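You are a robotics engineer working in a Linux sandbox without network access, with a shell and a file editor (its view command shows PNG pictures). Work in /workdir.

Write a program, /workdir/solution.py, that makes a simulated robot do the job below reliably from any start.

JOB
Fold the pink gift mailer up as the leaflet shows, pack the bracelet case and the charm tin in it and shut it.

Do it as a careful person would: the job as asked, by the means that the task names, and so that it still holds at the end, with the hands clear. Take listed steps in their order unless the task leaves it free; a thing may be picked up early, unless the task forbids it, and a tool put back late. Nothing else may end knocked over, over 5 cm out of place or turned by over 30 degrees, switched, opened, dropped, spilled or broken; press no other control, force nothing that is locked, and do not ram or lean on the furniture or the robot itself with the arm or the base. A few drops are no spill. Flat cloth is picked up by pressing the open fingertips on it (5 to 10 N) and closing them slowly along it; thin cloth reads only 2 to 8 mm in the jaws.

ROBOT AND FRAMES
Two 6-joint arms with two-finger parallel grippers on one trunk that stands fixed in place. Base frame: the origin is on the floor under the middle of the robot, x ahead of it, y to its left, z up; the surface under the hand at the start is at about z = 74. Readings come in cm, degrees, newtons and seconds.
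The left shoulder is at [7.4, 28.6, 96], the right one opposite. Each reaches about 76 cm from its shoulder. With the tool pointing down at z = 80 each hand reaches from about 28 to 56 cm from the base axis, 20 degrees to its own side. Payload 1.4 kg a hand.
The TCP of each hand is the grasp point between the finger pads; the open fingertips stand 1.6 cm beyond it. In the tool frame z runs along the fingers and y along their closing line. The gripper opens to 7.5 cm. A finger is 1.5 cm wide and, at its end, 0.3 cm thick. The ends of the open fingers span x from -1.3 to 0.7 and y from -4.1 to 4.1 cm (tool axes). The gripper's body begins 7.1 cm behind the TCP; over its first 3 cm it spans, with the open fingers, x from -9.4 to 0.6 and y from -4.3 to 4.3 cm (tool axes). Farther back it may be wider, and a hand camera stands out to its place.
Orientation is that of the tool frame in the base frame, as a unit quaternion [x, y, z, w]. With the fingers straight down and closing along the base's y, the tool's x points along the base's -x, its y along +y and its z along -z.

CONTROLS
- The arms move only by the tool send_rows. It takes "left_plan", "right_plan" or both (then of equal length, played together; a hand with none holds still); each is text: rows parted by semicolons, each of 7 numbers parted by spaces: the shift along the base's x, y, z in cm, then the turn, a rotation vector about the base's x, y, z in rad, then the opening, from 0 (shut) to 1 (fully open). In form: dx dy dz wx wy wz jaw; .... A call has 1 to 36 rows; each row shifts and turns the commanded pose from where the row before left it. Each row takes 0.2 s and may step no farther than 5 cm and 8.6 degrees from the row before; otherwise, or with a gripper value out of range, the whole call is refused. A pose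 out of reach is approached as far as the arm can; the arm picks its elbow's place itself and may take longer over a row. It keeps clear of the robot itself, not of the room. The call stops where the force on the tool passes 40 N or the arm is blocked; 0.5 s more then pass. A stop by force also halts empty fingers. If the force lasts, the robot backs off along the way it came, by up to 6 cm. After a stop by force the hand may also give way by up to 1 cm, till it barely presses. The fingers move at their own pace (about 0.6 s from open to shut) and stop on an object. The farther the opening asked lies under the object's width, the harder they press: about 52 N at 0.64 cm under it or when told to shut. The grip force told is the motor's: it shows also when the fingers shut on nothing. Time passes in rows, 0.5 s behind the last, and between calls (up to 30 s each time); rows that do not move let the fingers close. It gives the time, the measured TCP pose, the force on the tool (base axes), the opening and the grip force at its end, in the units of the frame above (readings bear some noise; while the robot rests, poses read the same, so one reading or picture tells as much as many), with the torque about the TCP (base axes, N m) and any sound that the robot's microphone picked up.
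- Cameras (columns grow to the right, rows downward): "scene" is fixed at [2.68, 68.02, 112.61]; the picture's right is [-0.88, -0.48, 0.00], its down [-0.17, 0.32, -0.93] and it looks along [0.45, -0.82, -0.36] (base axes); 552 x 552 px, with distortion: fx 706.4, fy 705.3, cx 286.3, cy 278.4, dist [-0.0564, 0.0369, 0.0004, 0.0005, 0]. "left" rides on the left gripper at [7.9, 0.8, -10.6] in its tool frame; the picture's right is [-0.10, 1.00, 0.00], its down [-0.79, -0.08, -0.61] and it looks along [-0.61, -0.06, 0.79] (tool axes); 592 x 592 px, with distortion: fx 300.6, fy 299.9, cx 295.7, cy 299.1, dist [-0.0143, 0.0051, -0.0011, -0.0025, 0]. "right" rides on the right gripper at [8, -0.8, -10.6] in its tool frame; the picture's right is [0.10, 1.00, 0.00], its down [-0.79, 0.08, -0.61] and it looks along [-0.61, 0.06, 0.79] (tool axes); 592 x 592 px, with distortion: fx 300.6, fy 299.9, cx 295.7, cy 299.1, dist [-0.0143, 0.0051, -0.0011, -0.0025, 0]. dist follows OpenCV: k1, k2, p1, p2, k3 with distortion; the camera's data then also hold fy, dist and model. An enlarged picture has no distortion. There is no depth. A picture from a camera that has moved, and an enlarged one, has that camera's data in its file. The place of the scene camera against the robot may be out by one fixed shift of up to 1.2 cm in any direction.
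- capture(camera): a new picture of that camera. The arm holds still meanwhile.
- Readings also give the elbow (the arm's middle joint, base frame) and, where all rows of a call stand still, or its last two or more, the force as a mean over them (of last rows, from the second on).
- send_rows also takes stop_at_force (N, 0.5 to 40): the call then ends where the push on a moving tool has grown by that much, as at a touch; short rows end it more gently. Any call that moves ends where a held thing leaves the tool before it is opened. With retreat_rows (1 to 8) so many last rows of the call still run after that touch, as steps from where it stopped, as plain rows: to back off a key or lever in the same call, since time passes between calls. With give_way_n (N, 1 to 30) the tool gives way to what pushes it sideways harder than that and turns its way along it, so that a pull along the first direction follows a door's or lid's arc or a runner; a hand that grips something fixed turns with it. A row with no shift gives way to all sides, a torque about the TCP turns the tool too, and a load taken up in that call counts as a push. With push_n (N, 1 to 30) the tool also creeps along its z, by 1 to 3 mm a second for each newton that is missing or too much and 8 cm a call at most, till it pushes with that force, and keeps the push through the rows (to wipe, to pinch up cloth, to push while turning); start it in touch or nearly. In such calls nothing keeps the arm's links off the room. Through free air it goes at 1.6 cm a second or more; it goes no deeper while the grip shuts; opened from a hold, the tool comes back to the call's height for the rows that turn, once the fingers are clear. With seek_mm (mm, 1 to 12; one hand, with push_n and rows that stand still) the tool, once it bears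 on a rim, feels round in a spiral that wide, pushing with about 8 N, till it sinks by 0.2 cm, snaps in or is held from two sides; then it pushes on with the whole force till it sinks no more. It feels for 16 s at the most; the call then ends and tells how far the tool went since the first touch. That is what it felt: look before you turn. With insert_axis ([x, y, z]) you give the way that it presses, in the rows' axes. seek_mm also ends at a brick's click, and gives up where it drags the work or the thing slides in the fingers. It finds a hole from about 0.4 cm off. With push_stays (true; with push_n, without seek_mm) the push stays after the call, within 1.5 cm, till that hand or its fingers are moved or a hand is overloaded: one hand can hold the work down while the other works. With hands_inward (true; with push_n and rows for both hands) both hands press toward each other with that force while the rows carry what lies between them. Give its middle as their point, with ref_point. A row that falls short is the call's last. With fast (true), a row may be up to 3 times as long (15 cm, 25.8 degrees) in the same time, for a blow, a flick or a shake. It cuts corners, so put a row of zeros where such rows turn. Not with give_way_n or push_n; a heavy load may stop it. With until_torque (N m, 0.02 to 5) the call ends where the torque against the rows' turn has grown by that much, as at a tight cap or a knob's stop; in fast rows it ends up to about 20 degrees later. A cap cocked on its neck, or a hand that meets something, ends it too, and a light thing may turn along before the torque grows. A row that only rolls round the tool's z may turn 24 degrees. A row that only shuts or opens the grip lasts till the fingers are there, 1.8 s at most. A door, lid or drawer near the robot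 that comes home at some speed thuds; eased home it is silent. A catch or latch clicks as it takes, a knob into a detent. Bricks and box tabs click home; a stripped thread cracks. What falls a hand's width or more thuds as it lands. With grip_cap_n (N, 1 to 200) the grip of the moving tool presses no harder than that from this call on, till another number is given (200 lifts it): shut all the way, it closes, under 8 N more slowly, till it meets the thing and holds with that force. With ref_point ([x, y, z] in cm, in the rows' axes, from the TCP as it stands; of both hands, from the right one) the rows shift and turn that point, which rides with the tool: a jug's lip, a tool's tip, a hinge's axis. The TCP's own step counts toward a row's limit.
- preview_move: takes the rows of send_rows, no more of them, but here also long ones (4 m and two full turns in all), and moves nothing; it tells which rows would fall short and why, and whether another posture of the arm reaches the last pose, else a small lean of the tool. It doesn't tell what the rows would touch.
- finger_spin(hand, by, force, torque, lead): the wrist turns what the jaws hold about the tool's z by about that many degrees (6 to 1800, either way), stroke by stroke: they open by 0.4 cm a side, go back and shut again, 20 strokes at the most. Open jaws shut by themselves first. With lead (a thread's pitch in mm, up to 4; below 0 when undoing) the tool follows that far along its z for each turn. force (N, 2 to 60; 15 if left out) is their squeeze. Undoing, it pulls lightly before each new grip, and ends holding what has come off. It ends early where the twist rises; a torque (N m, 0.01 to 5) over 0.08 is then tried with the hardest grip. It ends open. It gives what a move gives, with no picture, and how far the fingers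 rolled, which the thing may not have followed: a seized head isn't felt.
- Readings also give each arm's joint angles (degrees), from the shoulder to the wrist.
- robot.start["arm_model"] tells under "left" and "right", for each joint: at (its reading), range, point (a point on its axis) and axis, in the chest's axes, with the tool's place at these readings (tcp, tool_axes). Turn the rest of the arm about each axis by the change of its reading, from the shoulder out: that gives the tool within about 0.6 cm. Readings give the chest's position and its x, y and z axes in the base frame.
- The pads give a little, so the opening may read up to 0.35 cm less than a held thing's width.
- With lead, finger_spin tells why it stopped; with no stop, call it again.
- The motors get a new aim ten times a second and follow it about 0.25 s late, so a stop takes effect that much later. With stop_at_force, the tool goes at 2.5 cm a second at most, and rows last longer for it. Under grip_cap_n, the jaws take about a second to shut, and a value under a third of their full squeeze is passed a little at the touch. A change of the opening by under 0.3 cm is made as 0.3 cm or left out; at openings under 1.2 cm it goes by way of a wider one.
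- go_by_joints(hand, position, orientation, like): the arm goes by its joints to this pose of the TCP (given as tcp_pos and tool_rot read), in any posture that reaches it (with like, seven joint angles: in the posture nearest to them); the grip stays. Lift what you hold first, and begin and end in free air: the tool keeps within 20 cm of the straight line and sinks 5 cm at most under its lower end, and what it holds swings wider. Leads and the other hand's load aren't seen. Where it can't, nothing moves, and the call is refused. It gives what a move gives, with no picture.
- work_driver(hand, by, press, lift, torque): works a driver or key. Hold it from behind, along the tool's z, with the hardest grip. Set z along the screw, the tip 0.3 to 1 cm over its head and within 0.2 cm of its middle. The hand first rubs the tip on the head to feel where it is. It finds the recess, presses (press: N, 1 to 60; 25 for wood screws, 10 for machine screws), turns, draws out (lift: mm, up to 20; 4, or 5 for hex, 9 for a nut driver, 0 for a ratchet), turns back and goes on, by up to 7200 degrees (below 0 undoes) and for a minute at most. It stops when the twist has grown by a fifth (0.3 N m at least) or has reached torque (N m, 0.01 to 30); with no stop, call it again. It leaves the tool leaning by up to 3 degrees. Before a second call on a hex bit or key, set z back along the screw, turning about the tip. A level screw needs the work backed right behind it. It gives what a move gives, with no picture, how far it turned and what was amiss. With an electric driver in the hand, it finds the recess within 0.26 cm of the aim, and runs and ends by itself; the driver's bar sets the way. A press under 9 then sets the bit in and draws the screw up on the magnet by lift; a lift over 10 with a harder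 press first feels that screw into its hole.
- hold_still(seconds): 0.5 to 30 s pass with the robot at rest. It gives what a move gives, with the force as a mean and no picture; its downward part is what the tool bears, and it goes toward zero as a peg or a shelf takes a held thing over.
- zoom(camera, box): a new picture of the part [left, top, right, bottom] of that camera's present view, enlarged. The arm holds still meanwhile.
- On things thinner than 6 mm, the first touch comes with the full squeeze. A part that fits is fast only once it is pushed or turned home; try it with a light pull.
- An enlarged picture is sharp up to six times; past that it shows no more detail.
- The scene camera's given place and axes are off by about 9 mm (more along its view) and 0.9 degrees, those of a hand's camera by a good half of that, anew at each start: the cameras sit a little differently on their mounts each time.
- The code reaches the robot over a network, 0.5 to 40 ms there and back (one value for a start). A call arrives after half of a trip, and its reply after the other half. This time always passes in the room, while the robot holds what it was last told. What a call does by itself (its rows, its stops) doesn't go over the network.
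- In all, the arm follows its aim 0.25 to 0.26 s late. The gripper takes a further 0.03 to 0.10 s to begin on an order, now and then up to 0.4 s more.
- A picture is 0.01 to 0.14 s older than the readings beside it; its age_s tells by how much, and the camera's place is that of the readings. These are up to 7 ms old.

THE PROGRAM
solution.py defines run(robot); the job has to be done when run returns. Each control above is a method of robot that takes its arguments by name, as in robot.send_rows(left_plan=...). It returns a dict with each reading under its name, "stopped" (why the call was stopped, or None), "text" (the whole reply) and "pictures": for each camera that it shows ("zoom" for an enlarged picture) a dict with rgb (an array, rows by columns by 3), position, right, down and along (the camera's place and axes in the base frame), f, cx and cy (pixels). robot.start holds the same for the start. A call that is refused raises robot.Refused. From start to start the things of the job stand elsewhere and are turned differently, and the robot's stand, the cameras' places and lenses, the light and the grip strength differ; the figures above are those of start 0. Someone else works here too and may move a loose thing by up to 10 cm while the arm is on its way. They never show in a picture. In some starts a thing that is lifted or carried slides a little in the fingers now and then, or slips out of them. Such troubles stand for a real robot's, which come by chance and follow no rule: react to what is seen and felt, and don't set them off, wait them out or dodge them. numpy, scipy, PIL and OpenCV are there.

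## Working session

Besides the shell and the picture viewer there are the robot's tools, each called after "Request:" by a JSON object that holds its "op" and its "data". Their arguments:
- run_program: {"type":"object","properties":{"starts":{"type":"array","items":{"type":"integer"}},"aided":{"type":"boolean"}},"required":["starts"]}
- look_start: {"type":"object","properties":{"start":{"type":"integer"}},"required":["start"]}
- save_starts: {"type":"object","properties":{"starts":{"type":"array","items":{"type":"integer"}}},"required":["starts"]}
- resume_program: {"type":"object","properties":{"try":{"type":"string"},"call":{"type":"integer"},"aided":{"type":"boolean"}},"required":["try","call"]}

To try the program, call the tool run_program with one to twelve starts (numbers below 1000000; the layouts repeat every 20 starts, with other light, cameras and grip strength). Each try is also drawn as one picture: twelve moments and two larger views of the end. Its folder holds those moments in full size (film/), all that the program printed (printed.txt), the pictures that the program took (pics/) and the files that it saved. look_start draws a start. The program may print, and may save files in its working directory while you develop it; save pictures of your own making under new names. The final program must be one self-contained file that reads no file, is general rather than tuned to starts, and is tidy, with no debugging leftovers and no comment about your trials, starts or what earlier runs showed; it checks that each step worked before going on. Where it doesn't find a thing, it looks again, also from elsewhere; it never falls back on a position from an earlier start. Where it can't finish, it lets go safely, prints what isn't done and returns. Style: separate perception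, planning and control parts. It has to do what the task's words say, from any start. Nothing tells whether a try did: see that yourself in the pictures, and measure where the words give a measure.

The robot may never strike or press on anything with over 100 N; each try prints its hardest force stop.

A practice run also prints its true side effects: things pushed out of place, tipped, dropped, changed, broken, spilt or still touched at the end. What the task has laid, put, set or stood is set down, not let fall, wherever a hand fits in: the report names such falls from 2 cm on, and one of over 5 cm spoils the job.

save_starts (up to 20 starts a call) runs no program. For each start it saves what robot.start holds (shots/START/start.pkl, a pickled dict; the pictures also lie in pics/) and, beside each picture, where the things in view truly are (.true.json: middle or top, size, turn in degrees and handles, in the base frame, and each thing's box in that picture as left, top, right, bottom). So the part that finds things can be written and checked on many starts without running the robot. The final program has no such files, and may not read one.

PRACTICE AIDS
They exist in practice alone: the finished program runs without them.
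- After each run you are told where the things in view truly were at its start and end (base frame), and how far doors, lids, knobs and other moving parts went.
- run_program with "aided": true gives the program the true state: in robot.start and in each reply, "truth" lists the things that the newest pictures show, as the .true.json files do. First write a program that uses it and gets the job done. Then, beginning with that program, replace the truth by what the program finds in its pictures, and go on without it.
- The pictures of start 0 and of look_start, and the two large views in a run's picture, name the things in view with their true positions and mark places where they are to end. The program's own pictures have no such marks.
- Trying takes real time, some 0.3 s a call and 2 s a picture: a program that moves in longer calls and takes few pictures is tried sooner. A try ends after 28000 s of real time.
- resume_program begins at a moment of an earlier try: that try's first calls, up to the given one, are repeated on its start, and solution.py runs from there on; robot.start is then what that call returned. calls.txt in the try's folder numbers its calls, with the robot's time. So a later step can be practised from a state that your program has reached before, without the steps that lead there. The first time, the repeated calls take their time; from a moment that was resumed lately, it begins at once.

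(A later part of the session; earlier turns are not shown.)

```bash
cd /workdir; sed -n 1,330p src/c_perception.py
```

```text
# =============================================================================
# Perception
# =============================================================================

class Picture:
    """A hand camera's picture with its lens and the arm's readings."""

    def __init__(self, data, hand, joints, tool, opening):
        self.rgb = data["rgb"]
        self.hand, self.joints, self.tool, self.opening = hand, joints, tool, opening
        self.focal = vec(data["f"], data.get("fy", data["f"]))
        self.centre = vec(data["cx"], data["cy"])
        self.dist = np.array(data.get("dist", np.zeros(5)), float)
        self.pose = frame(square_up(np.array([data["right"], data["down"], data["along"]]).T),
                          data["position"])
        self.size = vec(self.rgb.shape[1], self.rgb.shape[0])

    def project(self, pose, points):
        local = carry(invert(pose), points)
        flat = local[..., :2] / np.maximum(local[..., 2:], 0.5)
        x, y = np.clip(flat[..., 0], -2, 2), np.clip(flat[..., 1], -2, 2)
        k1, k2, p1, p2, k3 = self.dist
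        r = x * x + y * y
        gain = 1 + r * (k1 + r * (k2 + r * k3))
        bent = np.stack([x * gain + 2 * p1 * x * y + p2 * (r + 2 * x * x),
                         y * gain + p1 * (r + 2 * y * y) + 2 * p2 * x * y], -1)
        return np.where(local[..., 2:] > 0.5, bent * self.focal + self.centre, -1e4)

    def on_plane(self, pose, pixels, height):
        """Where the rays through pixels meet a level plane."""
        lens = np.array([[self.focal[0], 0, self.centre[0]], [0, self.focal[1], self.centre[1]], [0, 0, 1]])
        flat = cv2.undistortPoints(np.array(pixels, float).reshape(-1, 1, 2), lens, self.dist)[:, 0]
        rays = np.c_[flat, np.ones(len(flat))] @ pose[:3, :3].T
        return pose[:3, 3] + rays * ((height - pose[2, 3]) / np.minimum(rays[:, 2:], -1e-3))

    def inside(self, pixels, border=0):
        return ((pixels >= border) & (pixels <= self.size - 1 - border)).all(-1)

    @cached_property
    def contrast(self):
        return Contrast(self)

    def gripper_mask(self):
        """True where the hand's own fingers and body may hide the view."""
        mask, mount = np.zeros(self.rgb.shape[:2], np.uint8), invert(self.tool) @ self.pose
        for s in (1, -1):
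            hull = self.project(mount, FINGER_HULL * (1, s, 1) + (0, s * self.opening / 2, 0))
            cv2.fillConvexPoly(mask, cv2.convexHull(hull.astype(np.int32)), 1)
        mask[int(0.7 * len(mask)):] = 1
        return cv2.dilate(mask, np.ones((15, 15))) > 0

    def top_view(self, pose, image, grid, fill=0.0):
        """An image of this picture's size, read off at a grid of places."""
        pixels = self.project(pose, grid).astype(np.float32)
        return cv2.remap(image.astype(np.float32), pixels[..., 0], pixels[..., 1], cv2.INTER_LINEAR,
                         borderValue=(fill,) * 4)


def sample(image, pixels):
    return map_coordinates(image, [pixels[..., 1], pixels[..., 0]], order=1, mode="nearest")


def level_grid(centre, half, cell, height):
    """Places on a level rectangle; rows go along x and columns along y."""
    steps = [middle + cell * np.arange(-count, count + 1) for middle, count in zip(centre, np.round(half * np.ones(2) / cell))]
    x, y = np.meshgrid(*steps, indexing="ij")
    return np.dstack([x, y, np.full(x.shape, height)])


def channels(rgb, blur=1.0):
    return cv2.split(cv2.GaussianBlur(rgb.astype(np.float32), (0, 0), blur))


def card_or_wood(rgb):
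    """1 where a picture shows pink, -1 where it shows wood colours, 0 elsewhere."""
    r, g, b = channels(rgb)
    pink = (r - g > 0.08 * r + 8) & (b - g > -0.03 * r)
    wood = (r - b > 0.15 * r + 8) & (g - b > 0.07 * r + 2)
    return pink.astype(np.float32) - wood


FINGER_HULL = np.array([(0.75, -0.1, 1.7), (-0.5, -0.1, 1.7), (0.75, 0.4, 1.7), (-0.5, 0.4, 1.7),
                        (0.8, 3.4, -7.1), (0.8, -0.1, -7.1), (-9.4, 3.4, -7.1), (-9.4, -0.1, -7.1)])
FINGER_MARK = vec(0.6, 0.1, 1.37)


def find_fingertip(picture, near):
    """The pixel of the dark fingertip that reaches up to about this pixel."""
    scale = picture.focal[0] / 300
    corner = np.maximum(near - scale * vec(36, 32), 0).astype(int)
    end = (near + scale * vec(36, 48)).astype(int)
    grey = picture.rgb[corner[1]:end[1], corner[0]:end[0]].max(2).astype(np.float32)
    grey = cv2.GaussianBlur(grey, (0, 0), 0.4 * scale)
    dark, light = np.percentile(grey[-int(10 * scale):], 15), np.percentile(grey[:int(14 * scale)], 30)
    count, labels, stats, _ = cv2.connectedComponentsWithStats((grey < (dark + light) / 2).astype(np.uint8))
    rooted = [i for i in range(1, count) if stats[i, 1] + stats[i, 3] == len(grey) and stats[i, 1] > 0]
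    if not rooted or light - dark < 35:
        return None
    rows, columns = np.nonzero(labels == max(rooted, key=lambda i: stats[i, 4]))
    top = rows < rows.min() + 5 * scale
    if np.ptp(columns[top]) > 14 * scale:
        return None
    return corner + vec(columns[top].mean(), rows[top].mean())


# ---- How the mailer looks ------------------------------------------------------

NAMES = list(PANELS)
MAP_CELL, MAP_CORNER = 0.05, vec(-19, -37)


def draw_panel_map():
    """The flat blank as a raster of panel numbers, -1 beside it."""
    raster = np.zeros((1240, 760), np.uint8)
    for number, panel in enumerate(PANELS.values()):
        rings = [np.round((ring - MAP_CORNER) / MAP_CELL).astype(np.int32) for ring in [panel.outline] + panel.holes]
        cv2.fillPoly(raster, rings, number + 1)
    return raster.astype(int) - 1


PANEL_MAP = draw_panel_map()


def panel_at(points):
    cells = np.clip(np.round((points[..., :2] - MAP_CORNER) / MAP_CELL), 0, vec(*PANEL_MAP.shape[::-1]) - 1).astype(int)
    return PANEL_MAP[cells[..., 1], cells[..., 0]]


def surface_points(frames, spacing):
    """Points all over the panels."""
    spots = level_grid((0, -6), 30, spacing, 0.0).reshape(-1, 3)
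    number = panel_at(spots)
    return np.vstack([carry(frames[name], spots[number == k]) for k, name in enumerate(NAMES)])


def edge_samples(spacing=0.4):
    """Points along each panel's outline: panel, neighbouring panel, place and outward normal."""
    found = []
    for number, panel in enumerate(PANELS.values()):
        for ring in [panel.outline] + panel.holes:
            for a, b in zip(ring, np.roll(ring, -1, 0)):
                along = unit(vec(*(b - a), 0))
                for s in np.arange(0.3, np.linalg.norm(b - a) - 0.25, spacing):
                    found.append((number, vec(*a, 0) + along * s, np.cross(along, EZ)))
    numbers, points, normals = map(np.array, zip(*found))
    return numbers, panel_at(points + 0.08 * normals), points, normals


EDGE_PANEL, EDGE_NEIGHBOUR, EDGE_POINT, EDGE_NORMAL = edge_samples()
RIDES_ON = {hinge: np.array([hinge in hinge_chain(name) for name in NAMES]) for hinge in HINGES}


def first_hit(frames, eye, points):
    """How far beyond each point the ray from the eye first meets card (below zero: before it)."""
    rays, nearest = unit(points - eye), np.full(len(points), np.inf)
    for number, name in enumerate(NAMES):
        start, local = carry(invert(frames[name]), eye), rays @ frames[name][:3, :3]
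        for face in (CARD / 2, -CARD / 2):
            way = (face - start[2]) / np.where(np.abs(local[:, 2]) < 1e-6, 1e-6, local[:, 2])
            met = (way > 0) & (panel_at(start + way[:, None] * local) == number)
            nearest[met] = np.minimum(nearest, way)[met]
    return nearest - np.linalg.norm(points - eye, axis=1)


class Outline:
    """The edges of the mailer that a camera sees: against the table (open) or against more card."""

    def __init__(self, picture, camera, frames, wanted=None):
        chosen = np.ones(len(EDGE_PANEL), bool) if wanted is None else wanted[EDGE_PANEL]
        poses = np.array([frames[name] for name in NAMES])
        panel, neighbour = EDGE_PANEL[chosen], EDGE_NEIGHBOUR[chosen]
        rotation, eye = poses[panel, :3, :3], camera[:3, 3]
        points = np.einsum("nij,nj->ni", rotation, EDGE_POINT[chosen]) + poses[panel, :3, 3]
        out, face = np.einsum("nij,nj->ni", rotation, EDGE_NORMAL[chosen]), rotation[:, :, 2]
        across = unit(np.cross(np.cross(face, out), points - eye))
        across *= np.sign((across * out).sum(1))[:, None]
        points = points + CARD / 2 * face * np.sign((across * face).sum(1))[:, None]
        behind = first_hit(frames, eye, points + 0.25 * across)
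        folded = (face * poses[neighbour, :3, 2]).sum(1) < 0.8
        pixels = picture.project(camera, points)
        keep = (((neighbour < 0) | folded) & (behind > np.where(neighbour < 0, -0.1, 0.8))
                & (first_hit(frames, eye, points - 0.05 * across) > -0.7)
                & (points[:, 2] > TABLE - 0.1) & picture.inside(pixels, 4))
        along = unit(picture.project(camera, points + 0.05 * np.cross(face, out)) - pixels)
        normals = along[:, ::-1] * (1, -1)
        normals *= np.sign(((picture.project(camera, points + 0.05 * across) - pixels) * normals).sum(1))[:, None]
        self.panel, self.points, self.open = panel[keep], points[keep], np.isinf(behind[keep])
        self.pixels, self.normals = pixels[keep], normals[keep]


class Contrast:
    """Measures how strongly a picture changes across edges."""

    def __init__(self, picture):
        r, g, b = channels(picture.rgb, 0.7)
        self.pink, self.shade = r + b - 2 * g, 100 * np.log(r + 2 * g + b + 60)
        self.pink_in_any_light = 600 * np.clip(self.pink / (r + g + b + 30), 0, 0.18)
        self.colour = card_or_wood(picture.rgb)
        foreign = cv2.morphologyEx((self.colour == 0).astype(np.uint8), cv2.MORPH_OPEN, np.ones((6, 6)))
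        self.hidden = (picture.gripper_mask() | (cv2.dilate(foreign, np.ones((7, 7))) > 0)).astype(np.float32)

    def across(self, outline, reach):
        """For each edge point: offsets along its normal, and the contrast at each."""
        steps = np.arange(-reach - 0.5, reach + 0.6, 0.5)
        places = outline.pixels[:, None] + steps[None, :, None] * outline.normals[:, None]
        pink, shade = sample(self.pink_in_any_light if reach > 4 else self.pink, places), sample(self.shade, places)
        contrast = np.where(outline.open[:, None], pink[:, :-2] - pink[:, 2:], 2.5 * np.abs(shade[:, :-2] - shade[:, 2:]))
        return steps[1:-1], contrast * (sample(self.hidden, places[:, 1:-1]) < 0.5)

    def nearest(self, outline, reach):
        """For each edge point: the offset of the strongest edge within reach, and whether there is one."""
        steps, contrast = self.across(outline, reach)
        best = np.clip(contrast.argmax(1), 1, len(steps) - 2)
        a, b, c = (contrast[np.arange(len(best)), best + k] for k in (-1, 0, 1))
        offset = steps[best] + 0.5 * np.clip(0.5 * (a - c) / (a - 2 * b + c - 1e-6), -1, 1)
        return offset, (b > 12) & (b >= np.maximum(a, c)) & (np.minimum(a, c) > 0)


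def search_mailer(views, angles, centre, reach, yaws, cell=0.5):
    """The place and yaw at which the mailer best covers the pink in (picture, camera) views."""
    spots = level_grid((0, -6), 30, 1.5, 0.0).reshape(-1, 3)
    card = surface_points(panel_frames(np.eye(4), angles), 1.5)
    distance = np.linalg.norm(spots[:, None, :2] - card[None, :, :2], axis=2).min(1)
    points = np.vstack([card, spots[(distance > 1.4) & (distance < 4)]])
    signs = np.where(np.arange(len(points)) < len(card), 1, -1)
    levels, size, margin = np.round(points[:, 2] / 1.5) * 1.5, 2 * round(reach / cell) + 1, 42
    colours = [card_or_wood(picture.rgb) * ~picture.gripper_mask() for picture, _ in views]
    maps = {level: sum(picture.top_view(camera, colour, level_grid(centre, reach + margin, cell, TABLE + level))
                       for (picture, camera), colour in zip(views, colours)) for level in set(levels)}
    best = (-np.inf,)
    for yaw in yaws:
        cells = np.round((points @ turn(EZ, yaw).T + margin) / cell).astype(int)
        score = sum(sign * maps[level][i:i + size, k:k + size] for sign, level, (i, k, _) in zip(signs, levels, cells))
        i, k = np.unravel_index(score.argmax(), score.shape)
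        best = max(best, (score[i, k], centre[0] + cell * (i - size // 2), centre[1] + cell * (k - size // 2), yaw))
    return best[1:]


# ---- The table and the loose things ----------------------------------------------

class Room:
    """How far the table is free: from its near edge to the stands behind."""

    CELL = 0.25
    STAND_HEIGHT = 26.5
    STAND_SLANT = (0, 18, STAND_HEIGHT), (0, 4.3, 3)

    def __init__(self, views, card, things):
        """Takes views of the table, points on the blank, and the place and radius of each loose thing."""
        self.grid = level_grid((48, 0), (44, 68), self.CELL, TABLE)
        self.x, self.y = self.grid[:, 0, 0], self.grid[0, :, 1]
        self.middle = card[:, 0].mean()
        covered = np.zeros(self.grid.shape[:2], np.uint8)
        for (x, y), radius in [(point[:2], 1.2) for point in card] + [(place, radius + 2.5) for place, radius in things]:
            cv2.circle(covered, (int((y - self.y[0]) / self.CELL), int((x - self.x[0]) / self.CELL)), int(radius / self.CELL), 1, -1)
        self.free = covered > 0
        shown = [picture.top_view(camera, ~picture.gripper_mask(), self.grid) > 0.99 for picture, camera in views]
        self.seen = np.any(shown, 0)
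        self.see_table(views)
        self.edge = self.find_edge(views, shown)

    def see_table(self, views):
        """Notes where views show bare table; a stand begins where none shows for a long way on, and to the sides of that."""
        for picture, camera in views:
            r, _, b = channels(picture.rgb)
            wood, warmth = (card_or_wood(picture.rgb) < 0) & ~picture.gripper_mask(), np.log((r + 10) / (b + 10))
            if wood.any():
                bare = picture.top_view(camera, wood & (warmth > 0.6 * np.median(warmth[wood])), self.grid) > 0.5
                self.free |= cv2.morphologyEx(bare.astype(np.uint8), cv2.MORPH_OPEN, np.ones((5, 5))) > 0
        free_on, seen_on = (cv2.blur(cells.astype(np.float32), (1, int(15 / self.CELL)), anchor=(0, 0), borderType=cv2.BORDER_CONSTANT)
                            for cells in (self.free, self.seen))
        begins = self.seen & (free_on < 0.01) & (seen_on > 0.3) & (self.x > self.middle)[:, None]
        begins &= grey_dilation(grey_opening(begins, (1, int(8 / self.CELL))), int(5 / self.CELL))
        runs = np.cumsum(np.c_[np.ones(len(self.x), int), self.free]).reshape(len(self.x), -1)[:, 1:]
        taken = np.isin(runs, runs[begins]) & ~self.free
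        fronts = np.where(taken.any(0), self.x[taken.argmax(0)], self.x[-1])
        self.stands = grey_opening(fronts, int(9 / self.CELL))

    def find_edge(self, views, shown):
        """The farthest long straight line between the robot and the blank's middle."""
        lines, count = 0, np.sum(shown, 0) * (np.abs(self.y) < 44)
        for (picture, camera), clear in zip(views, shown):
            colours = np.log(picture.top_view(camera, picture.rgb, self.grid) + 20)
            step = np.linalg.norm(np.roll(colours, 1, 0) - np.roll(colours, -2, 0), axis=2)
            lines = lines + np.minimum(step, 0.4) * clear * (count > 0) / np.maximum(count, 1)
        rows, columns = np.arange(len(self.x))[:, None], np.arange(len(self.y))
        strength = np.zeros(len(self.x))
        for slope in np.arange(-0.15, 0.151, 0.005):
            along = np.clip(rows + np.round(slope * self.y / self.CELL).astype(int), 0, len(self.x) - 1)
            strength = np.maximum(strength, np.sqrt(lines[along, columns]).sum(1) / np.maximum((count[along, columns] > 0).sum(1), 150))
        strength[(self.x > self.middle - 8) | (self.x < 10)] = 0
        return self.x[strength > 0.85 * strength.max()].max()

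    def overlap(self, points, radii=0.0):
        """How far balls about some points reach into the room that a stand may take up, whichever way it faces."""
        x, y, z = (points - TABLE * EZ).T[..., None]
        ahead = self.stands[::4] + np.interp(z, *self.STAND_SLANT) - x
        over, aside = z - self.STAND_HEIGHT, np.maximum(np.abs(y - self.y[::4]) - 2 * self.CELL, 0)
        outside = np.sqrt(np.maximum(ahead, 0) ** 2 + np.maximum(over, 0) ** 2 + aside ** 2)
        return (radii - np.where(outside > 0, outside, np.maximum(ahead, over)).min(1)).max()


class Thing:
    """A flat thing to be packed, and the hand that takes it."""

    def __init__(self, name, hand, outline, height):
        self.name, self.hand, self.outline, self.height = name, hand, np.array(outline), height
        self.radius, self.width = np.linalg.norm(self.outline, axis=1).max(), np.ptp(self.outline[:, 1])

    def corners(self, place, yaw):
        return self.outline @ turn(EZ, yaw)[:2, :2].T + place

    def find(self, picture, camera):
        """The best sighting in a picture: how well it fits (0 to 1), its place and its yaw."""
        near = [found for found in self.sightings(picture, camera) if np.linalg.norm(found[1]) < 90]
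        return max(near, key=lambda found: found[0], default=(0.0, None, 0.0))


def clusters(mask, gap, least):
    """The pixels of a mask, in groups that lie more than a gap apart."""
    labels = cv2.connectedComponents(cv2.dilate(mask.astype(np.uint8), np.ones((gap, gap))))[1][mask]
    pixels = np.argwhere(mask)[:, ::-1]
    return [pixels[labels == label] for label in np.flatnonzero(np.bincount(labels) >= least)]


class Case(Thing):
    """A dark red box that is known by the line of gold writing on its lid."""

    WRITING = 5.7
```

```bash
cd /workdir; sed -n 330,611p src/c_perception.py
```

```text
    WRITING = 5.7
    RIM = np.array([(x, s * 2.7, 0, 0, s, 0) for x in np.arange(-3.5, 3.6, 0.5) for s in (1, -1)]
                   + [(s * 4.2, y, 0, s, 0, 0) for y in np.arange(-2, 2.1, 0.5) for s in (1, -1)])

    def sightings(self, picture, camera):
        r, g, b = channels(picture.rgb, 0.8)
        red, hidden = (r - g) / (r + 10) * (b - g > -0.06 * r), picture.gripper_mask().astype(np.float32)
        marks = cv2.morphologyEx(np.log(g + 20), cv2.MORPH_TOPHAT, np.ones((17, 17))) * (cv2.blur(red, (13, 13)) > 0.13)
        for pixels in [c for level in (0.2, 0.35, 0.55) for gap in (3, 7) for c in clusters(marks > level, gap, 25)]:
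            writing = picture.on_plane(camera, pixels, TABLE + self.height)[:, :2].astype(np.float32)
            place, size, yaw = cv2.minAreaRect(writing)
            if abs(max(size) - self.WRITING) > 1.0 or min(size) > 1.7:
                continue
            yaw = wrap(yaw + 90 * (size[1] > size[0]), 180)
            top = frame(turn(EZ, yaw), (*place, TABLE + self.height))
            inner, outer = (picture.project(camera, carry(top, self.RIM[:, :3] + out * self.RIM[:, 3:])) for out in (-0.6, 0.7))
            stands_out = (sample(red, outer) < 0.1) | (np.abs(np.log((sample(b, outer) + 10) / (sample(b, inner) + 10))) > 0.12)
            shown = picture.inside(outer) & (sample(hidden, outer) < 0.5)
            good = (sample(red, inner) > 0.2) * (0.4 + 0.6 * stands_out)
            if sample(b - g, pixels).mean() < np.median(sample(b - g, inner)):
                yield np.where(shown, good, 0.6).mean() - 0.05 * abs(max(size) - self.WRITING), vec(*place), yaw


class Tin(Thing):
    """A round tin that is known by its green lid."""

    LID = (0.9, 1.7)

    def shadow(self, place, eye):
        """The lid's outline as seen from an eye, on the plane through its middle."""
        middle, flat = TABLE + np.mean(self.LID), self.corners(place, 0)
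        rings = [eye[:2] + (flat - eye[:2]) * (eye[2] - middle) / (eye[2] - TABLE - z) for z in self.LID]
        return cv2.convexHull(np.vstack(rings).astype(np.float32))

    def sightings(self, picture, camera):
        r, g, _ = channels(picture.rgb, 0.8)
        ground = ((card_or_wood(picture.rgb) != 0) | picture.gripper_mask()).astype(np.float32)
        for level in (0.0, 0.06, 0.15, 0.3):
            green = cv2.morphologyEx((g - r > level * (g + 10)).astype(np.uint8), cv2.MORPH_CLOSE, np.ones((3, 3)))
            green = cv2.morphologyEx(green, cv2.MORPH_OPEN, np.ones((5, 5)))
            for contour in [c[:, 0] for c in cv2.findContours(green, cv2.RETR_EXTERNAL, cv2.CHAIN_APPROX_NONE)[0] if len(c) >= 50]:
                blob = picture.on_plane(camera, contour, TABLE + np.mean(self.LID))[:, :2].astype(np.float32)
                hull = cv2.convexHull(blob)
                place, size, _ = cv2.minAreaRect(hull)
                if not 1.4 * self.radius < max(size) < 3 * self.radius:
                    continue
                shadow = self.shadow(place, camera[:3, 3])
                shared = cv2.intersectConvexConvex(hull, shadow)[0] * cv2.contourArea(blob) / cv2.contourArea(hull)
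                alone = sample(ground, 1.45 * contour - 0.45 * contour.mean(0)).mean()
                yield shared / (cv2.contourArea(hull) + cv2.contourArea(shadow) - shared) * min(alone / 0.7, 1), vec(*place), 0.0


CASE = Case("bracelet case", "right", [(4.2, 2.7), (-4.2, 2.7), (-4.2, -2.7), (4.2, -2.7)], 1.8)
TIN = Tin("charm tin", "left", [(2.5 * cos(a), 2.5 * sin(a)) for a in range(0, 360, 15)], 1.7)
THINGS = (CASE, TIN)


# ---- The belief ----------------------------------------------------------------

WIDE_TO_FINE = (40, 40, 30, 20, 12, 8, 5, 4, 3, 3)      # how far edges are sought, pixels


class Estimate:
    """Gaussian belief over the arms' errors, the mailer's pose and its hinge angles."""

    ARM_SPREAD = np.r_[[0.5, 0.7, 1.0, 2.5, 2.5, 2.5],      # joint offsets
                       [0.0, 0.04, 0.06, 0.35, 0.35, 0.3],   # sag per N m
                       [0.9, 0.9, 0.5, 0.6, 0.6, 0.5],       # place of the shoulder
                       [0.45, 0.45, 0.45, 0.4, 0.4, 0.4]]    # place of the camera
    ARM_MEAN = np.r_[np.zeros(6), [0.0, 0.04, 0.03, 0.6, 0.8, 0.3], np.zeros(12)]
    ARM = {"left": slice(0, 24), "right": slice(24, 48)}
    POSE, ANGLES, JITTER = slice(48, 51), slice(51, 65), slice(65, 71)

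    def __init__(self, arms):
        self.arms = arms
        self.mean = np.r_[self.ARM_MEAN, self.ARM_MEAN, [40, 0, 0], np.zeros(14 + 6)]
        spread = np.r_[self.ARM_SPREAD, self.ARM_SPREAD, [5, 5, 10], np.full(14, 0.1), np.ones(6)]
        self.cov = np.diag(spread ** 2 + 1e-8)

    # ---- what the belief says

    @property
    def floor(self):
        x, y, yaw = self.mean[self.POSE]
        return frame(turn(EZ, yaw), (x, y, TABLE + CARD / 2))

    @property
    def angles(self):
        return dict(zip(HINGES, self.mean[self.ANGLES]))

    def frames(self):
        return panel_frames(self.floor, self.angles)

    def index(self, hinge):
        return self.ANGLES.start + HINGES.index(hinge)

    def spread(self, hinge):
        return np.sqrt(self.cov[self.index(hinge), self.index(hinge)])

    def sag(self, hand):
        """How far each link bends beyond its motor, degrees per N m."""
        return np.maximum(self.mean[self.ARM[hand]][6:12], 0)

    def arm_errors(self, hand, joints, errors=None):
        """The joints' offsets and the shoulder's displacement at these joint angles."""
        errors = self.mean[self.ARM[hand]] if errors is None else errors
        arm = self.arms[hand]
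        return (errors[:6] + errors[6:12] * arm.gravity(joints),
                small_frame(errors[12:15], errors[15:18], arm.points[0]))

    def correction(self, hand, joints, errors=None):
        """Takes a pose that rides on the hand from where it is read to where it is."""
        offsets, shoulder = self.arm_errors(hand, joints, errors)
        arm = self.arms[hand]
        return shoulder @ arm.chain(joints + offsets)[0] @ invert(arm.chain(joints)[0])

    def camera(self, picture, state=None):
        state = self.mean if state is None else state
        errors, jitter = state[self.ARM[picture.hand]], state[self.JITTER]
        return (self.correction(picture.hand, picture.joints, errors) @ picture.tool
                @ small_frame(jitter[:3], jitter[3:], vec(-4.3, 0, -12))
                @ self.mounted(picture, errors))

    @staticmethod
    def mounted(picture, errors):
        """The camera's pose in its tool's frame."""
        return invert(picture.tool) @ picture.pose @ small_frame(errors[18:21], errors[21:24])

    # ---- changing it

    def reset(self, index, value, spread):
        self.mean[index] = value
        self.cov[index, :] = self.cov[:, index] = 0
        self.cov[index, index] = spread ** 2

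    def expect(self, hinge, angle, spread):
        self.reset(self.index(hinge), angle, spread)

    def loosen(self, shift, yaw):
        """The mailer may have slid by about this much."""
        self.cov[self.POSE, self.POSE] += np.diag(vec(shift, shift, yaw) ** 2)

    def slacken(self, hinge, spread):
        self.cov[self.index(hinge), self.index(hinge)] += spread ** 2

    def place(self, pose, shift, yaw):
        """The mailer lies about here."""
        for index, value, spread in zip(np.r_[self.POSE], pose, (shift, shift, yaw)):
            self.reset(index, value, spread)

    def see_fingertips(self, picture):
        """Ties the camera's mount to the fingertips that it shows."""
        part = self.ARM[picture.hand]
        marks = np.array([FINGER_MARK * (1, s, 1) + (0, s * picture.opening / 2, 0) for s in (1, -1)])
        found = [find_fingertip(picture, p) for p in picture.project(self.mounted(picture, self.mean[part]), marks)]
        if any(f is None for f in found):
            return False

        def pixels(state):
            return picture.project(self.mounted(picture, state[part]), marks).ravel()

        state = self.mean.copy()
        for _ in range(4):
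            slope = np.array([(pixels(state + 1e-3 * e) - pixels(state)) / 1e-3 for e in np.eye(len(state))]).T
            miss = np.ravel(found) - pixels(state) + slope @ (state - self.mean)
            variance = slope @ self.cov @ slope.T + np.eye(4) * (0.4 * picture.focal[0] / 300) ** 2
            gain = self.cov @ slope.T @ np.linalg.inv(variance)
            state = self.mean + gain @ miss
        if miss @ np.linalg.solve(variance, miss) > 25:
            return False
        self.mean, self.cov = state, self.cov - gain @ slope @ self.cov
        return True

    def camera_slopes(self, picture):
        """How the camera shifts and turns (base axes, cm and rad) with each number of the state."""
        base = self.camera(picture)
        slopes = np.zeros((6, len(self.mean)))
        for i in np.r_[self.ARM[picture.hand], self.JITTER]:
            state = self.mean.copy()
            state[i] += 1e-3
            moved = self.camera(picture, state)
            slopes[:, i] = np.r_[moved[:3, 3] - base[:3, 3], turn_vector(moved[:3, :3] @ base[:3, :3].T)] / 1e-3
        return slopes

    def edge_slopes(self, picture, camera, camera_slopes, frames, outline):
        """How far each edge point moves along its picture normal with each number of the state."""
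        points = outline.points
        pull = np.stack([((picture.project(camera, points + 1e-3 * e) - outline.pixels) * outline.normals).sum(1) / 1e-3
                         for e in np.eye(3)], 1)
        slopes = -np.c_[pull, np.cross(points - camera[:3, 3], pull)] @ camera_slopes
        slopes[:, self.POSE] = np.c_[pull[:, :2], np.radians(np.cross(points - frames["floor"][:3, 3], pull)[:, 2])]
        for hinge in HINGES:
            pivot, axis = carry(frames[hinge], PANELS[hinge].pivot), frames[hinge][:3, :3] @ PANELS[hinge].axis
            slopes[:, self.index(hinge)] = RIDES_ON[hinge][outline.panel] * np.radians(np.cross(points - pivot, pull) @ axis)
        return slopes

    def fit_edges(self, picture, reaches, wanted=None):
        """Draws the belief onto the edges in a picture; returns how many fit, and how many should."""
        for i, spread in zip(np.r_[self.JITTER], [0.04] * 3 + [0.15] * 3):
            self.reset(i, 0.0, spread)
        prior, information = self.mean.copy(), np.linalg.inv(self.cov)
        camera_slopes = self.camera_slopes(picture)
        for reach in reaches:
            camera, frames = self.camera(picture), self.frames()
            outline = Outline(picture, camera, frames, wanted)
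            offset, good = picture.contrast.nearest(outline, reach)
            good &= outline.open | (reach <= 4)
            slopes = self.edge_slopes(picture, camera, camera_slopes, frames, outline)
            start, scale = self.mean.copy(), np.where(outline.open, max(reach / 4, 0.7), 1.2)
            for _ in range(4):
                miss = offset - slopes @ (self.mean - start)
                weight = 0.2 * good / (scale ** 2 + miss ** 2)
                self.cov = np.linalg.inv(information + slopes.T @ (slopes * weight[:, None]))
                self.mean = self.mean + self.cov @ (slopes.T @ (weight * miss) - information @ (self.mean - prior))
        clear = outline.open & (sample(picture.contrast.hidden, outline.pixels) < 0.5)
        return vec((clear & good & (np.abs(miss) < 1.5)).sum(), clear.sum())

    def views(self, pictures):
        state = self.mean.copy()
        state[self.JITTER] = 0
        return [(picture, self.camera(picture, state)) for picture in pictures]

    def fit_pose(self, pictures, wanted=None):
        """Finds the mailer by the wanted panels' edges, near where it was or else farther off."""
        mean, cov = self.mean.copy(), self.cov.copy()
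        for afresh in (False, True) if cov[self.POSE, self.POSE].max() < 90 else (True,):
            if afresh:
                x, y, yaw = mean[self.POSE]
                self.place(search_mailer(self.views(pictures), self.angles, (x, y), 24, yaw + np.arange(-45, 46, 3)), 3, 4)
            fitting, visible = sum(self.fit_edges(picture, WIDE_TO_FINE, wanted) for picture in pictures)
            if fitting > max((0.52 if afresh else 0.7) * visible, 30):
                return True
            self.mean, self.cov = mean.copy(), cov.copy()
        return False

    def sweep(self, views, hinge, low, high, wanted):
        """The angle of a hinge at which the wanted panels' edges show best."""
        def score(angle):
            frames, total = panel_frames(self.floor, {**self.angles, hinge: angle}), 0.0
            for picture, camera in views:
                outline = Outline(picture, camera, frames, wanted)
                clear = sample(picture.contrast.hidden, outline.pixels) < 0.5
                total += (clear * (np.minimum(picture.contrast.across(outline, 1)[1].max(1), 40) - 12)).sum()
            return total

        return max(np.arange(low, high + 1, 2.0), key=score)

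    def track(self, pictures, changed):
        """Finds the mailer and its changed hinges, each within a range; says whether the pictures bear that out."""
        def riding(hinges):
            return np.any([np.zeros(len(NAMES), bool)] + [RIDES_ON[hinge] for hinge in hinges], 0)

        unknown = [hinge for hinge in HINGES if hinge in changed]
        before = self.mean.copy(), self.cov.copy()
        found = self.fit_pose(pictures, ~riding(unknown))
        views = self.views(pictures)
        for k, hinge in enumerate(unknown):
            wanted = riding([hinge]) & ~riding(unknown[k + 1:])
            self.expect(hinge, self.sweep(views, hinge, *changed[hinge], wanted), 3)
        if found and unknown:
            for picture in pictures:
                self.fit_edges(picture, (4, 3, 3), riding(unknown))
        elif not found and not (unknown and self.fit_pose(pictures)):
            self.mean, self.cov = before
            return False
        return True

    def shows_shut(self, pictures):
        """Whether pictures show pink all over the outline of a shut mailer, and none just around it."""
        before = self.mean.copy(), self.cov.copy()
        for hinge in COVER:
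            self.expect(hinge, 90, 1)
        for picture in pictures:
            self.fit_edges(picture, WIDE_TO_FINE)
            hull = cv2.convexHull(picture.project(self.camera(picture), surface_points(self.frames(), 0.25)).astype(np.int32))
            inside = cv2.fillConvexPoly(np.zeros(picture.rgb.shape[:2], np.uint8), hull, 1)
            near, around = (cv2.dilate(inside, np.ones((size, size))) > 0 for size in (13, 35))
            colour = picture.contrast.colour * ~picture.gripper_mask()
            if not inside.any() or colour[inside > 0].mean() < 0.6 or (colour[around & ~near] > 0).mean() > 0.025:
                self.mean, self.cov = before
                return False
        return True
```

```bash
cd /workdir; cat src/d_control.py
```

```text
# =============================================================================
# Control
# =============================================================================

JAW = 7.5
UNREACHED = 20.0
SERVO_GIVE = 1 / vec(5.2, 5.2, 5.2, 0.35, 0.35, 0.35)    # degrees per N m


class Station:
    """A place on a hand's way: the true pose, the opening, and the force exerted at the tool point ref."""

    def __init__(self, pose, jaw=None, push=(0, 0, 0), ref=TIP):
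        self.pose, self.jaw, self.push, self.ref = pose, jaw, np.asarray(push, float), np.asarray(ref, float)

    @property
    def point(self):
        return carry(self.pose, self.ref)

    def shifted(self, shift):
        return Station(frame(None, shift) @ self.pose, self.jaw, self.push, self.ref)

    def toward(self, other, share):
        rotation = turn(np.degrees(turn_vector(other.pose[:3, :3] @ self.pose[:3, :3].T)), share) @ self.pose[:3, :3]
        ref = (1 - share) * self.ref + share * other.ref
        point = (1 - share) * self.point + share * other.point
        return Station(frame(rotation, point - rotation @ ref), (1 - share) * self.jaw + share * other.jaw,
                       (1 - share) * self.push + share * other.push, ref)


class Control:
    """Moves the hands to true poses, by way of the estimate of the arms' errors."""

    def __init__(self, robot):
        self.robot = robot
        self.reading = robot.start
        chest = np.array(robot.start["chest position"], float)
        self.arms = {h: Arm(robot.start["arm_model"][h], chest) for h in HANDS}
        self.estimate = Estimate(self.arms)
        self.sent, self.aimed, self.station = {}, {}, {}
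        self.clicks = self.overloads = 0
        self.adrift = set()
        self.room = None
        for hand in HANDS:
            self.rebase(hand, min(JAW, round(self.opening(hand), 1)))

    # ---- readings

    def read_pose(self, hand):
        return frame(Rotation.from_quat(self.reading[hand + "_tool_rot"]).as_matrix(),
                     self.reading[hand + "_tcp_pos"])

    def joints(self, hand):
        return np.array(self.reading[hand + "_joint angles"], float)[JOINTS]

    def opening(self, hand):
        return self.reading[hand + "_grip_width"]

    def force(self, hand):
        return np.array(self.reading.get(hand + "_mean force", self.reading[hand + "_force"]), float)

    def pose(self, hand):
        """Where the tool truly is."""
        return self.estimate.correction(hand, self.joints(hand)) @ self.read_pose(hand)

    def count_clicks(self):
        self.clicks += " ".join(re.findall(r"heard:.*", self.reading["text"])).count("click")

    def picture(self, hand, box=None):
        if box is None:
            data = self.robot.capture(camera=hand)["pictures"][hand]
        else:
            data = self.robot.zoom(camera=hand, box=list(box))["pictures"]["zoom"]
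        return Picture(data, hand, self.joints(hand), self.read_pose(hand), self.opening(hand))

    # ---- from stations to rows

    def rebase(self, hand, jaw):
        """Takes the place where the hand stands as the place where it is told to be."""
        self.sent[hand], self.aimed[hand] = self.read_pose(hand), self.joints(hand)
        self.station[hand] = Station(self.pose(hand), jaw)

    def anchor(self, hand):
        """In free air: tells the arm outright to be where it is, so that later rows start from a known pose."""
        pose, joints, reading = self.read_pose(hand), self.joints(hand), self.reading
        with suppress(self.robot.Refused):
            self.reading = self.robot.go_by_joints(hand=hand, position=reading[hand + "_tcp_pos"],
                                                   orientation=reading[hand + "_tool_rot"], like=reading[hand + "_joint angles"])
            self.sent[hand], self.aimed[hand] = pose, joints
            self.station[hand] = Station(self.pose(hand), self.station[hand].jaw)
            self.adrift.discard(hand)

    def joints_for(self, hand, station, seed):
        """The joint aims that bring the tool to a station with its force, and the miss."""
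        arm = self.arms[hand]
        for _ in range(3):
            offsets, shoulder = self.estimate.arm_errors(hand, seed)
            goal = invert(shoulder) @ station.pose
            true, _ = arm.solve(goal, seed + offsets, margin=-8)
            seed, change = true - offsets, np.abs(true - offsets - seed).max()
            if change < 4:
                break
        pose, points, axes = arm.chain(true)
        torque = np.cross(axes, carry(pose, station.ref) - points) @ station.push / 100
        joints = seed + torque * (SERVO_GIVE + self.estimate.sag(hand))
        allowed = np.clip(joints, arm.limits[:, 0] + 1.5, arm.limits[:, 1] - 1.5)
        reached = arm.chain(true + allowed - joints)[0]
        miss = np.r_[goal[:3, 3] - reached[:3, 3], 15 * turn_vector(goal[:3, :3] @ reached[:3, :3].T)]
        return allowed, np.linalg.norm(miss)

    def lacks(self, hand, joints, jaw, margin=0.3):
        """How much room the hand and its wrist lack in a posture: from the trunk, and from the stands."""
        pose, arm, _ = self.arms[hand].chain(joints)
        half = (JAW if jaw is None else jaw) / 2 + 0.3
        gripper = carry(pose, np.vstack([GRIPPER, TIP + half * EY, TIP - half * EY]))
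        behind = np.r_[np.where(gripper[:, 2] < 91, 18.8, 15.5) - gripper[:, 0], 17 - arm[3:, 0], 0].max()
        if self.room is None:
            return behind, 0
        balls = carry(self.estimate.correction(hand, joints), np.vstack([gripper, 0.3 * arm[2] + 0.7 * arm[3], arm[3:5]]))
        return behind, max(self.room.overlap(balls, GIRTHS) + margin, 0)

    def crowding(self, hand, station):
        """How much room a hand lacks at a station; a great deal where it cannot get at all."""
        joints, miss = self.joints_for(hand, station, self.arms[hand].rest)
        behind, ahead = self.lacks(hand, joints, station.jaw)
        return UNREACHED + miss + behind if miss > 0.1 or behind > 0 else ahead

    def rows(self, hand, stations, step, exact=True):
        """Stations and joint aims, row by row, along straight lines."""
        out, last, joints = [], self.station[hand], self.aimed[hand]
        for station in stations:
            station = Station(station.pose, last.jaw if station.jaw is None else station.jaw, station.push, station.ref)
            way = np.linalg.norm(carry(last.pose, station.ref) - station.point)
            angle = np.degrees(np.linalg.norm(turn_vector(station.pose[:3, :3] @ last.pose[:3, :3].T)))
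            push = np.linalg.norm(station.push - last.push)
            count = int(np.ceil(max(way / step, angle / min(7.0, 2 + 3 * step), push / 8, 1e-6)))
            for k in range(1, count + 1):
                between = last.toward(station, k / count)
                joints, miss = self.joints_for(hand, between, joints)
                if exact and miss > (0.4 if k == count else 1.2):
                    raise Trouble(f"the {hand} hand cannot reach along its path")
                out.append((between, joints))
            last = station
        return out

    def send(self, rows, **options):
        """Sends rows, each a station and joint aims for one or both hands; returns why they were cut short."""
        plans = {hand: [] for hand in rows[0]}
        for row in rows:
            for hand, (station, joints) in row.items():
                pose, last = self.arms[hand].chain(joints)[0], self.sent[hand]
                numbers = [*(pose[:3, 3] - last[:3, 3]), *turn_vector(pose[:3, :3] @ last[:3, :3].T),
                           np.clip(station.jaw / JAW, 0, 1)]
                plans[hand].append(" ".join(f"{v:.5f}" for v in numbers))
                self.station[hand], self.aimed[hand], self.sent[hand] = station, joints, pose
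        self.reading = self.robot.send_rows(**{hand + "_plan": "; ".join(plan) for hand, plan in plans.items()},
                                            **options)
        self.count_clicks()
        return self.reading["stopped"] or next((k for k in self.reading if "out of reach" in k), None)

    def split(self, rows):
        """The same rows, with more put between those that lie too far apart."""
        out, last = [], dict(self.aimed)
        for row in rows:
            count = 1
            for hand, (_, joints) in row.items():
                step = invert(self.arms[hand].chain(last[hand])[0]) @ self.arms[hand].chain(joints)[0]
                count = max(count, np.linalg.norm(step[:3, 3]) / 4.4, np.degrees(np.linalg.norm(turn_vector(step[:3, :3]))) / 7.6)
            for share in np.linspace(0, 1, int(np.ceil(count)) + 1)[1:]:
                out.append({hand: (station, last[hand] + share * (joints - last[hand]))
                            for hand, (station, joints) in row.items()})
            last.update({hand: joints for hand, (_, joints) in row.items()})
        return out

    def play(self, paths, **options):
        """Plays paths for one or both hands, and goes on where card only slipped from between the fingers."""
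        length = max(len(path) for path in paths.values())
        rows = self.split([{hand: path[min(k, len(path) - 1)] for hand, path in paths.items()} for k in range(length)])
        slips = 0
        while rows:
            fault = self.send(rows[:36], **options)
            if not fault:
                rows = rows[36:]
                continue
            for hand in HANDS:
                self.rebase(hand, self.station[hand].jaw)
            self.adrift.update(HANDS)
            self.overloads += "force" in fault
            slips += 1
            if "left the tool" not in fault or slips > 6:
                raise Trouble(f"a move was cut short: {fault}")
            stopped_in = re.search(r"row (\d+)", fault)
            done = min(int(stopped_in.group(1)) if stopped_in else 36, len(rows), 36) - 1
            rows = self.split(rows[done:])

    def move(self, hand, *stations, step=3.0, rest=0, exact=True, **options):
        path = self.rows(hand, stations, step, exact)
        self.play({hand: path + path[-1:] * rest}, **options)

    def settle(self, hand, station, tries=3, within=0.15):
        """Shifts the aim till the tool has caught up with a station that it trails."""
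        shift = np.zeros(3)
        for _ in range(tries):
            miss = station.point - carry(self.pose(hand), station.ref)
            if np.linalg.norm(miss) < within:
                break
            shift += np.clip(0.8 * miss, -1, 1)
            self.move(hand, station.shifted(shift), step=1.0)

    def move_both(self, step=3.0, **stations):
        """Moves both hands so that they pass their stations together."""
        for pair in zip(*stations.values()):
            self.play({hand: self.rows(hand, [station], step) for hand, station in zip(stations, pair)})

    def steered(self, hand, joints, most):
        """A posture, shifted by at most so far to where the hand has room."""
        arm, shift = self.arms[hand], 0.0
        pose = arm.chain(joints)[0]
        for _ in range(4):
            behind, ahead = self.lacks(hand, joints, None, margin=2.5)
            if behind == ahead == 0:
                break
            shift = np.clip(shift + (behind or -ahead), -most, most)
            joints = arm.solve(frame(None, shift * EX) @ pose, joints)[0]
        return joints

    def swing(self, **stations):
        """Takes hands through free air by their joints, steering clear of the trunk and the stands."""
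        paths = {}
        for hand, station in stations.items():
            if hand in self.adrift:
                self.anchor(hand)
            start = self.aimed[hand]
            goal, miss = self.joints_for(hand, station, self.arms[hand].rest)
            if miss > 0.3:
                raise Trouble(f"the {hand} hand cannot reach its place")
            station = Station(station.pose, self.station[hand].jaw if station.jaw is None else station.jaw, ref=station.ref)
            count = int(np.ceil(max((np.abs(goal - start) / (3, 3, 4, 5, 5, 5)).max(), 1)))
            paths[hand] = [(station, self.steered(hand, start + (goal - start) * k / count, 1.5 * min(k, count - k)))
                           for k in range(1, count + 1)]
        self.play(paths)

    def grip(self, hand, jaw, rows=5, **options):
        now = self.station[hand]
        self.play({hand: [(Station(now.pose, jaw, now.push, now.ref), self.aimed[hand])] * rows}, **options)

    def wait(self, seconds):
        self.reading = self.robot.hold_still(seconds=seconds)
        self.count_clicks()

    def feel_down(self, hand, station, start):
        """Lowers the tool, from so far over a station, till it touches; returns how far over it the tool then is."""
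        for lift in np.arange(start, -2.0, -0.3):
            self.move(hand, station.shifted(lift * EZ), step=1.0)
            if self.force(hand)[2] > 9:
                return carry(self.pose(hand), station.ref)[2] - station.point[2]
        raise Trouble(f"the {hand} hand finds nothing to press on")

    def bear_down(self, hand, station, start=0.5):
        """Sets the tool down by feel and presses with a station's push; returns how far that lifts the aim."""
        lift = self.feel_down(hand, Station(station.pose, station.jaw, ref=station.ref), start) + 0.2
        for _ in range(6):
            self.move(hand, station.shifted(lift * EZ), step=1.0, rest=1)
            excess = self.force(hand)[2] + station.push[2]
            if abs(excess) < 2.5:
                break
            lift += np.clip(0.035 * excess, -0.5, 0.5)
        return lift

    def press_along(self, hand, stations, lift, chunk=3, **options):
        """Follows stations that press down, keeping their push by feel; returns the last lift of the aim."""
        for first in range(0, len(stations), chunk):
            part = stations[first:first + chunk]
            self.move(hand, *[station.shifted(lift * EZ) for station in part], step=0.8, **options)
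            lift += np.clip((self.force(hand)[2] + part[-1].push[2]) / 35, -0.3, 0.4)
        return lift
```

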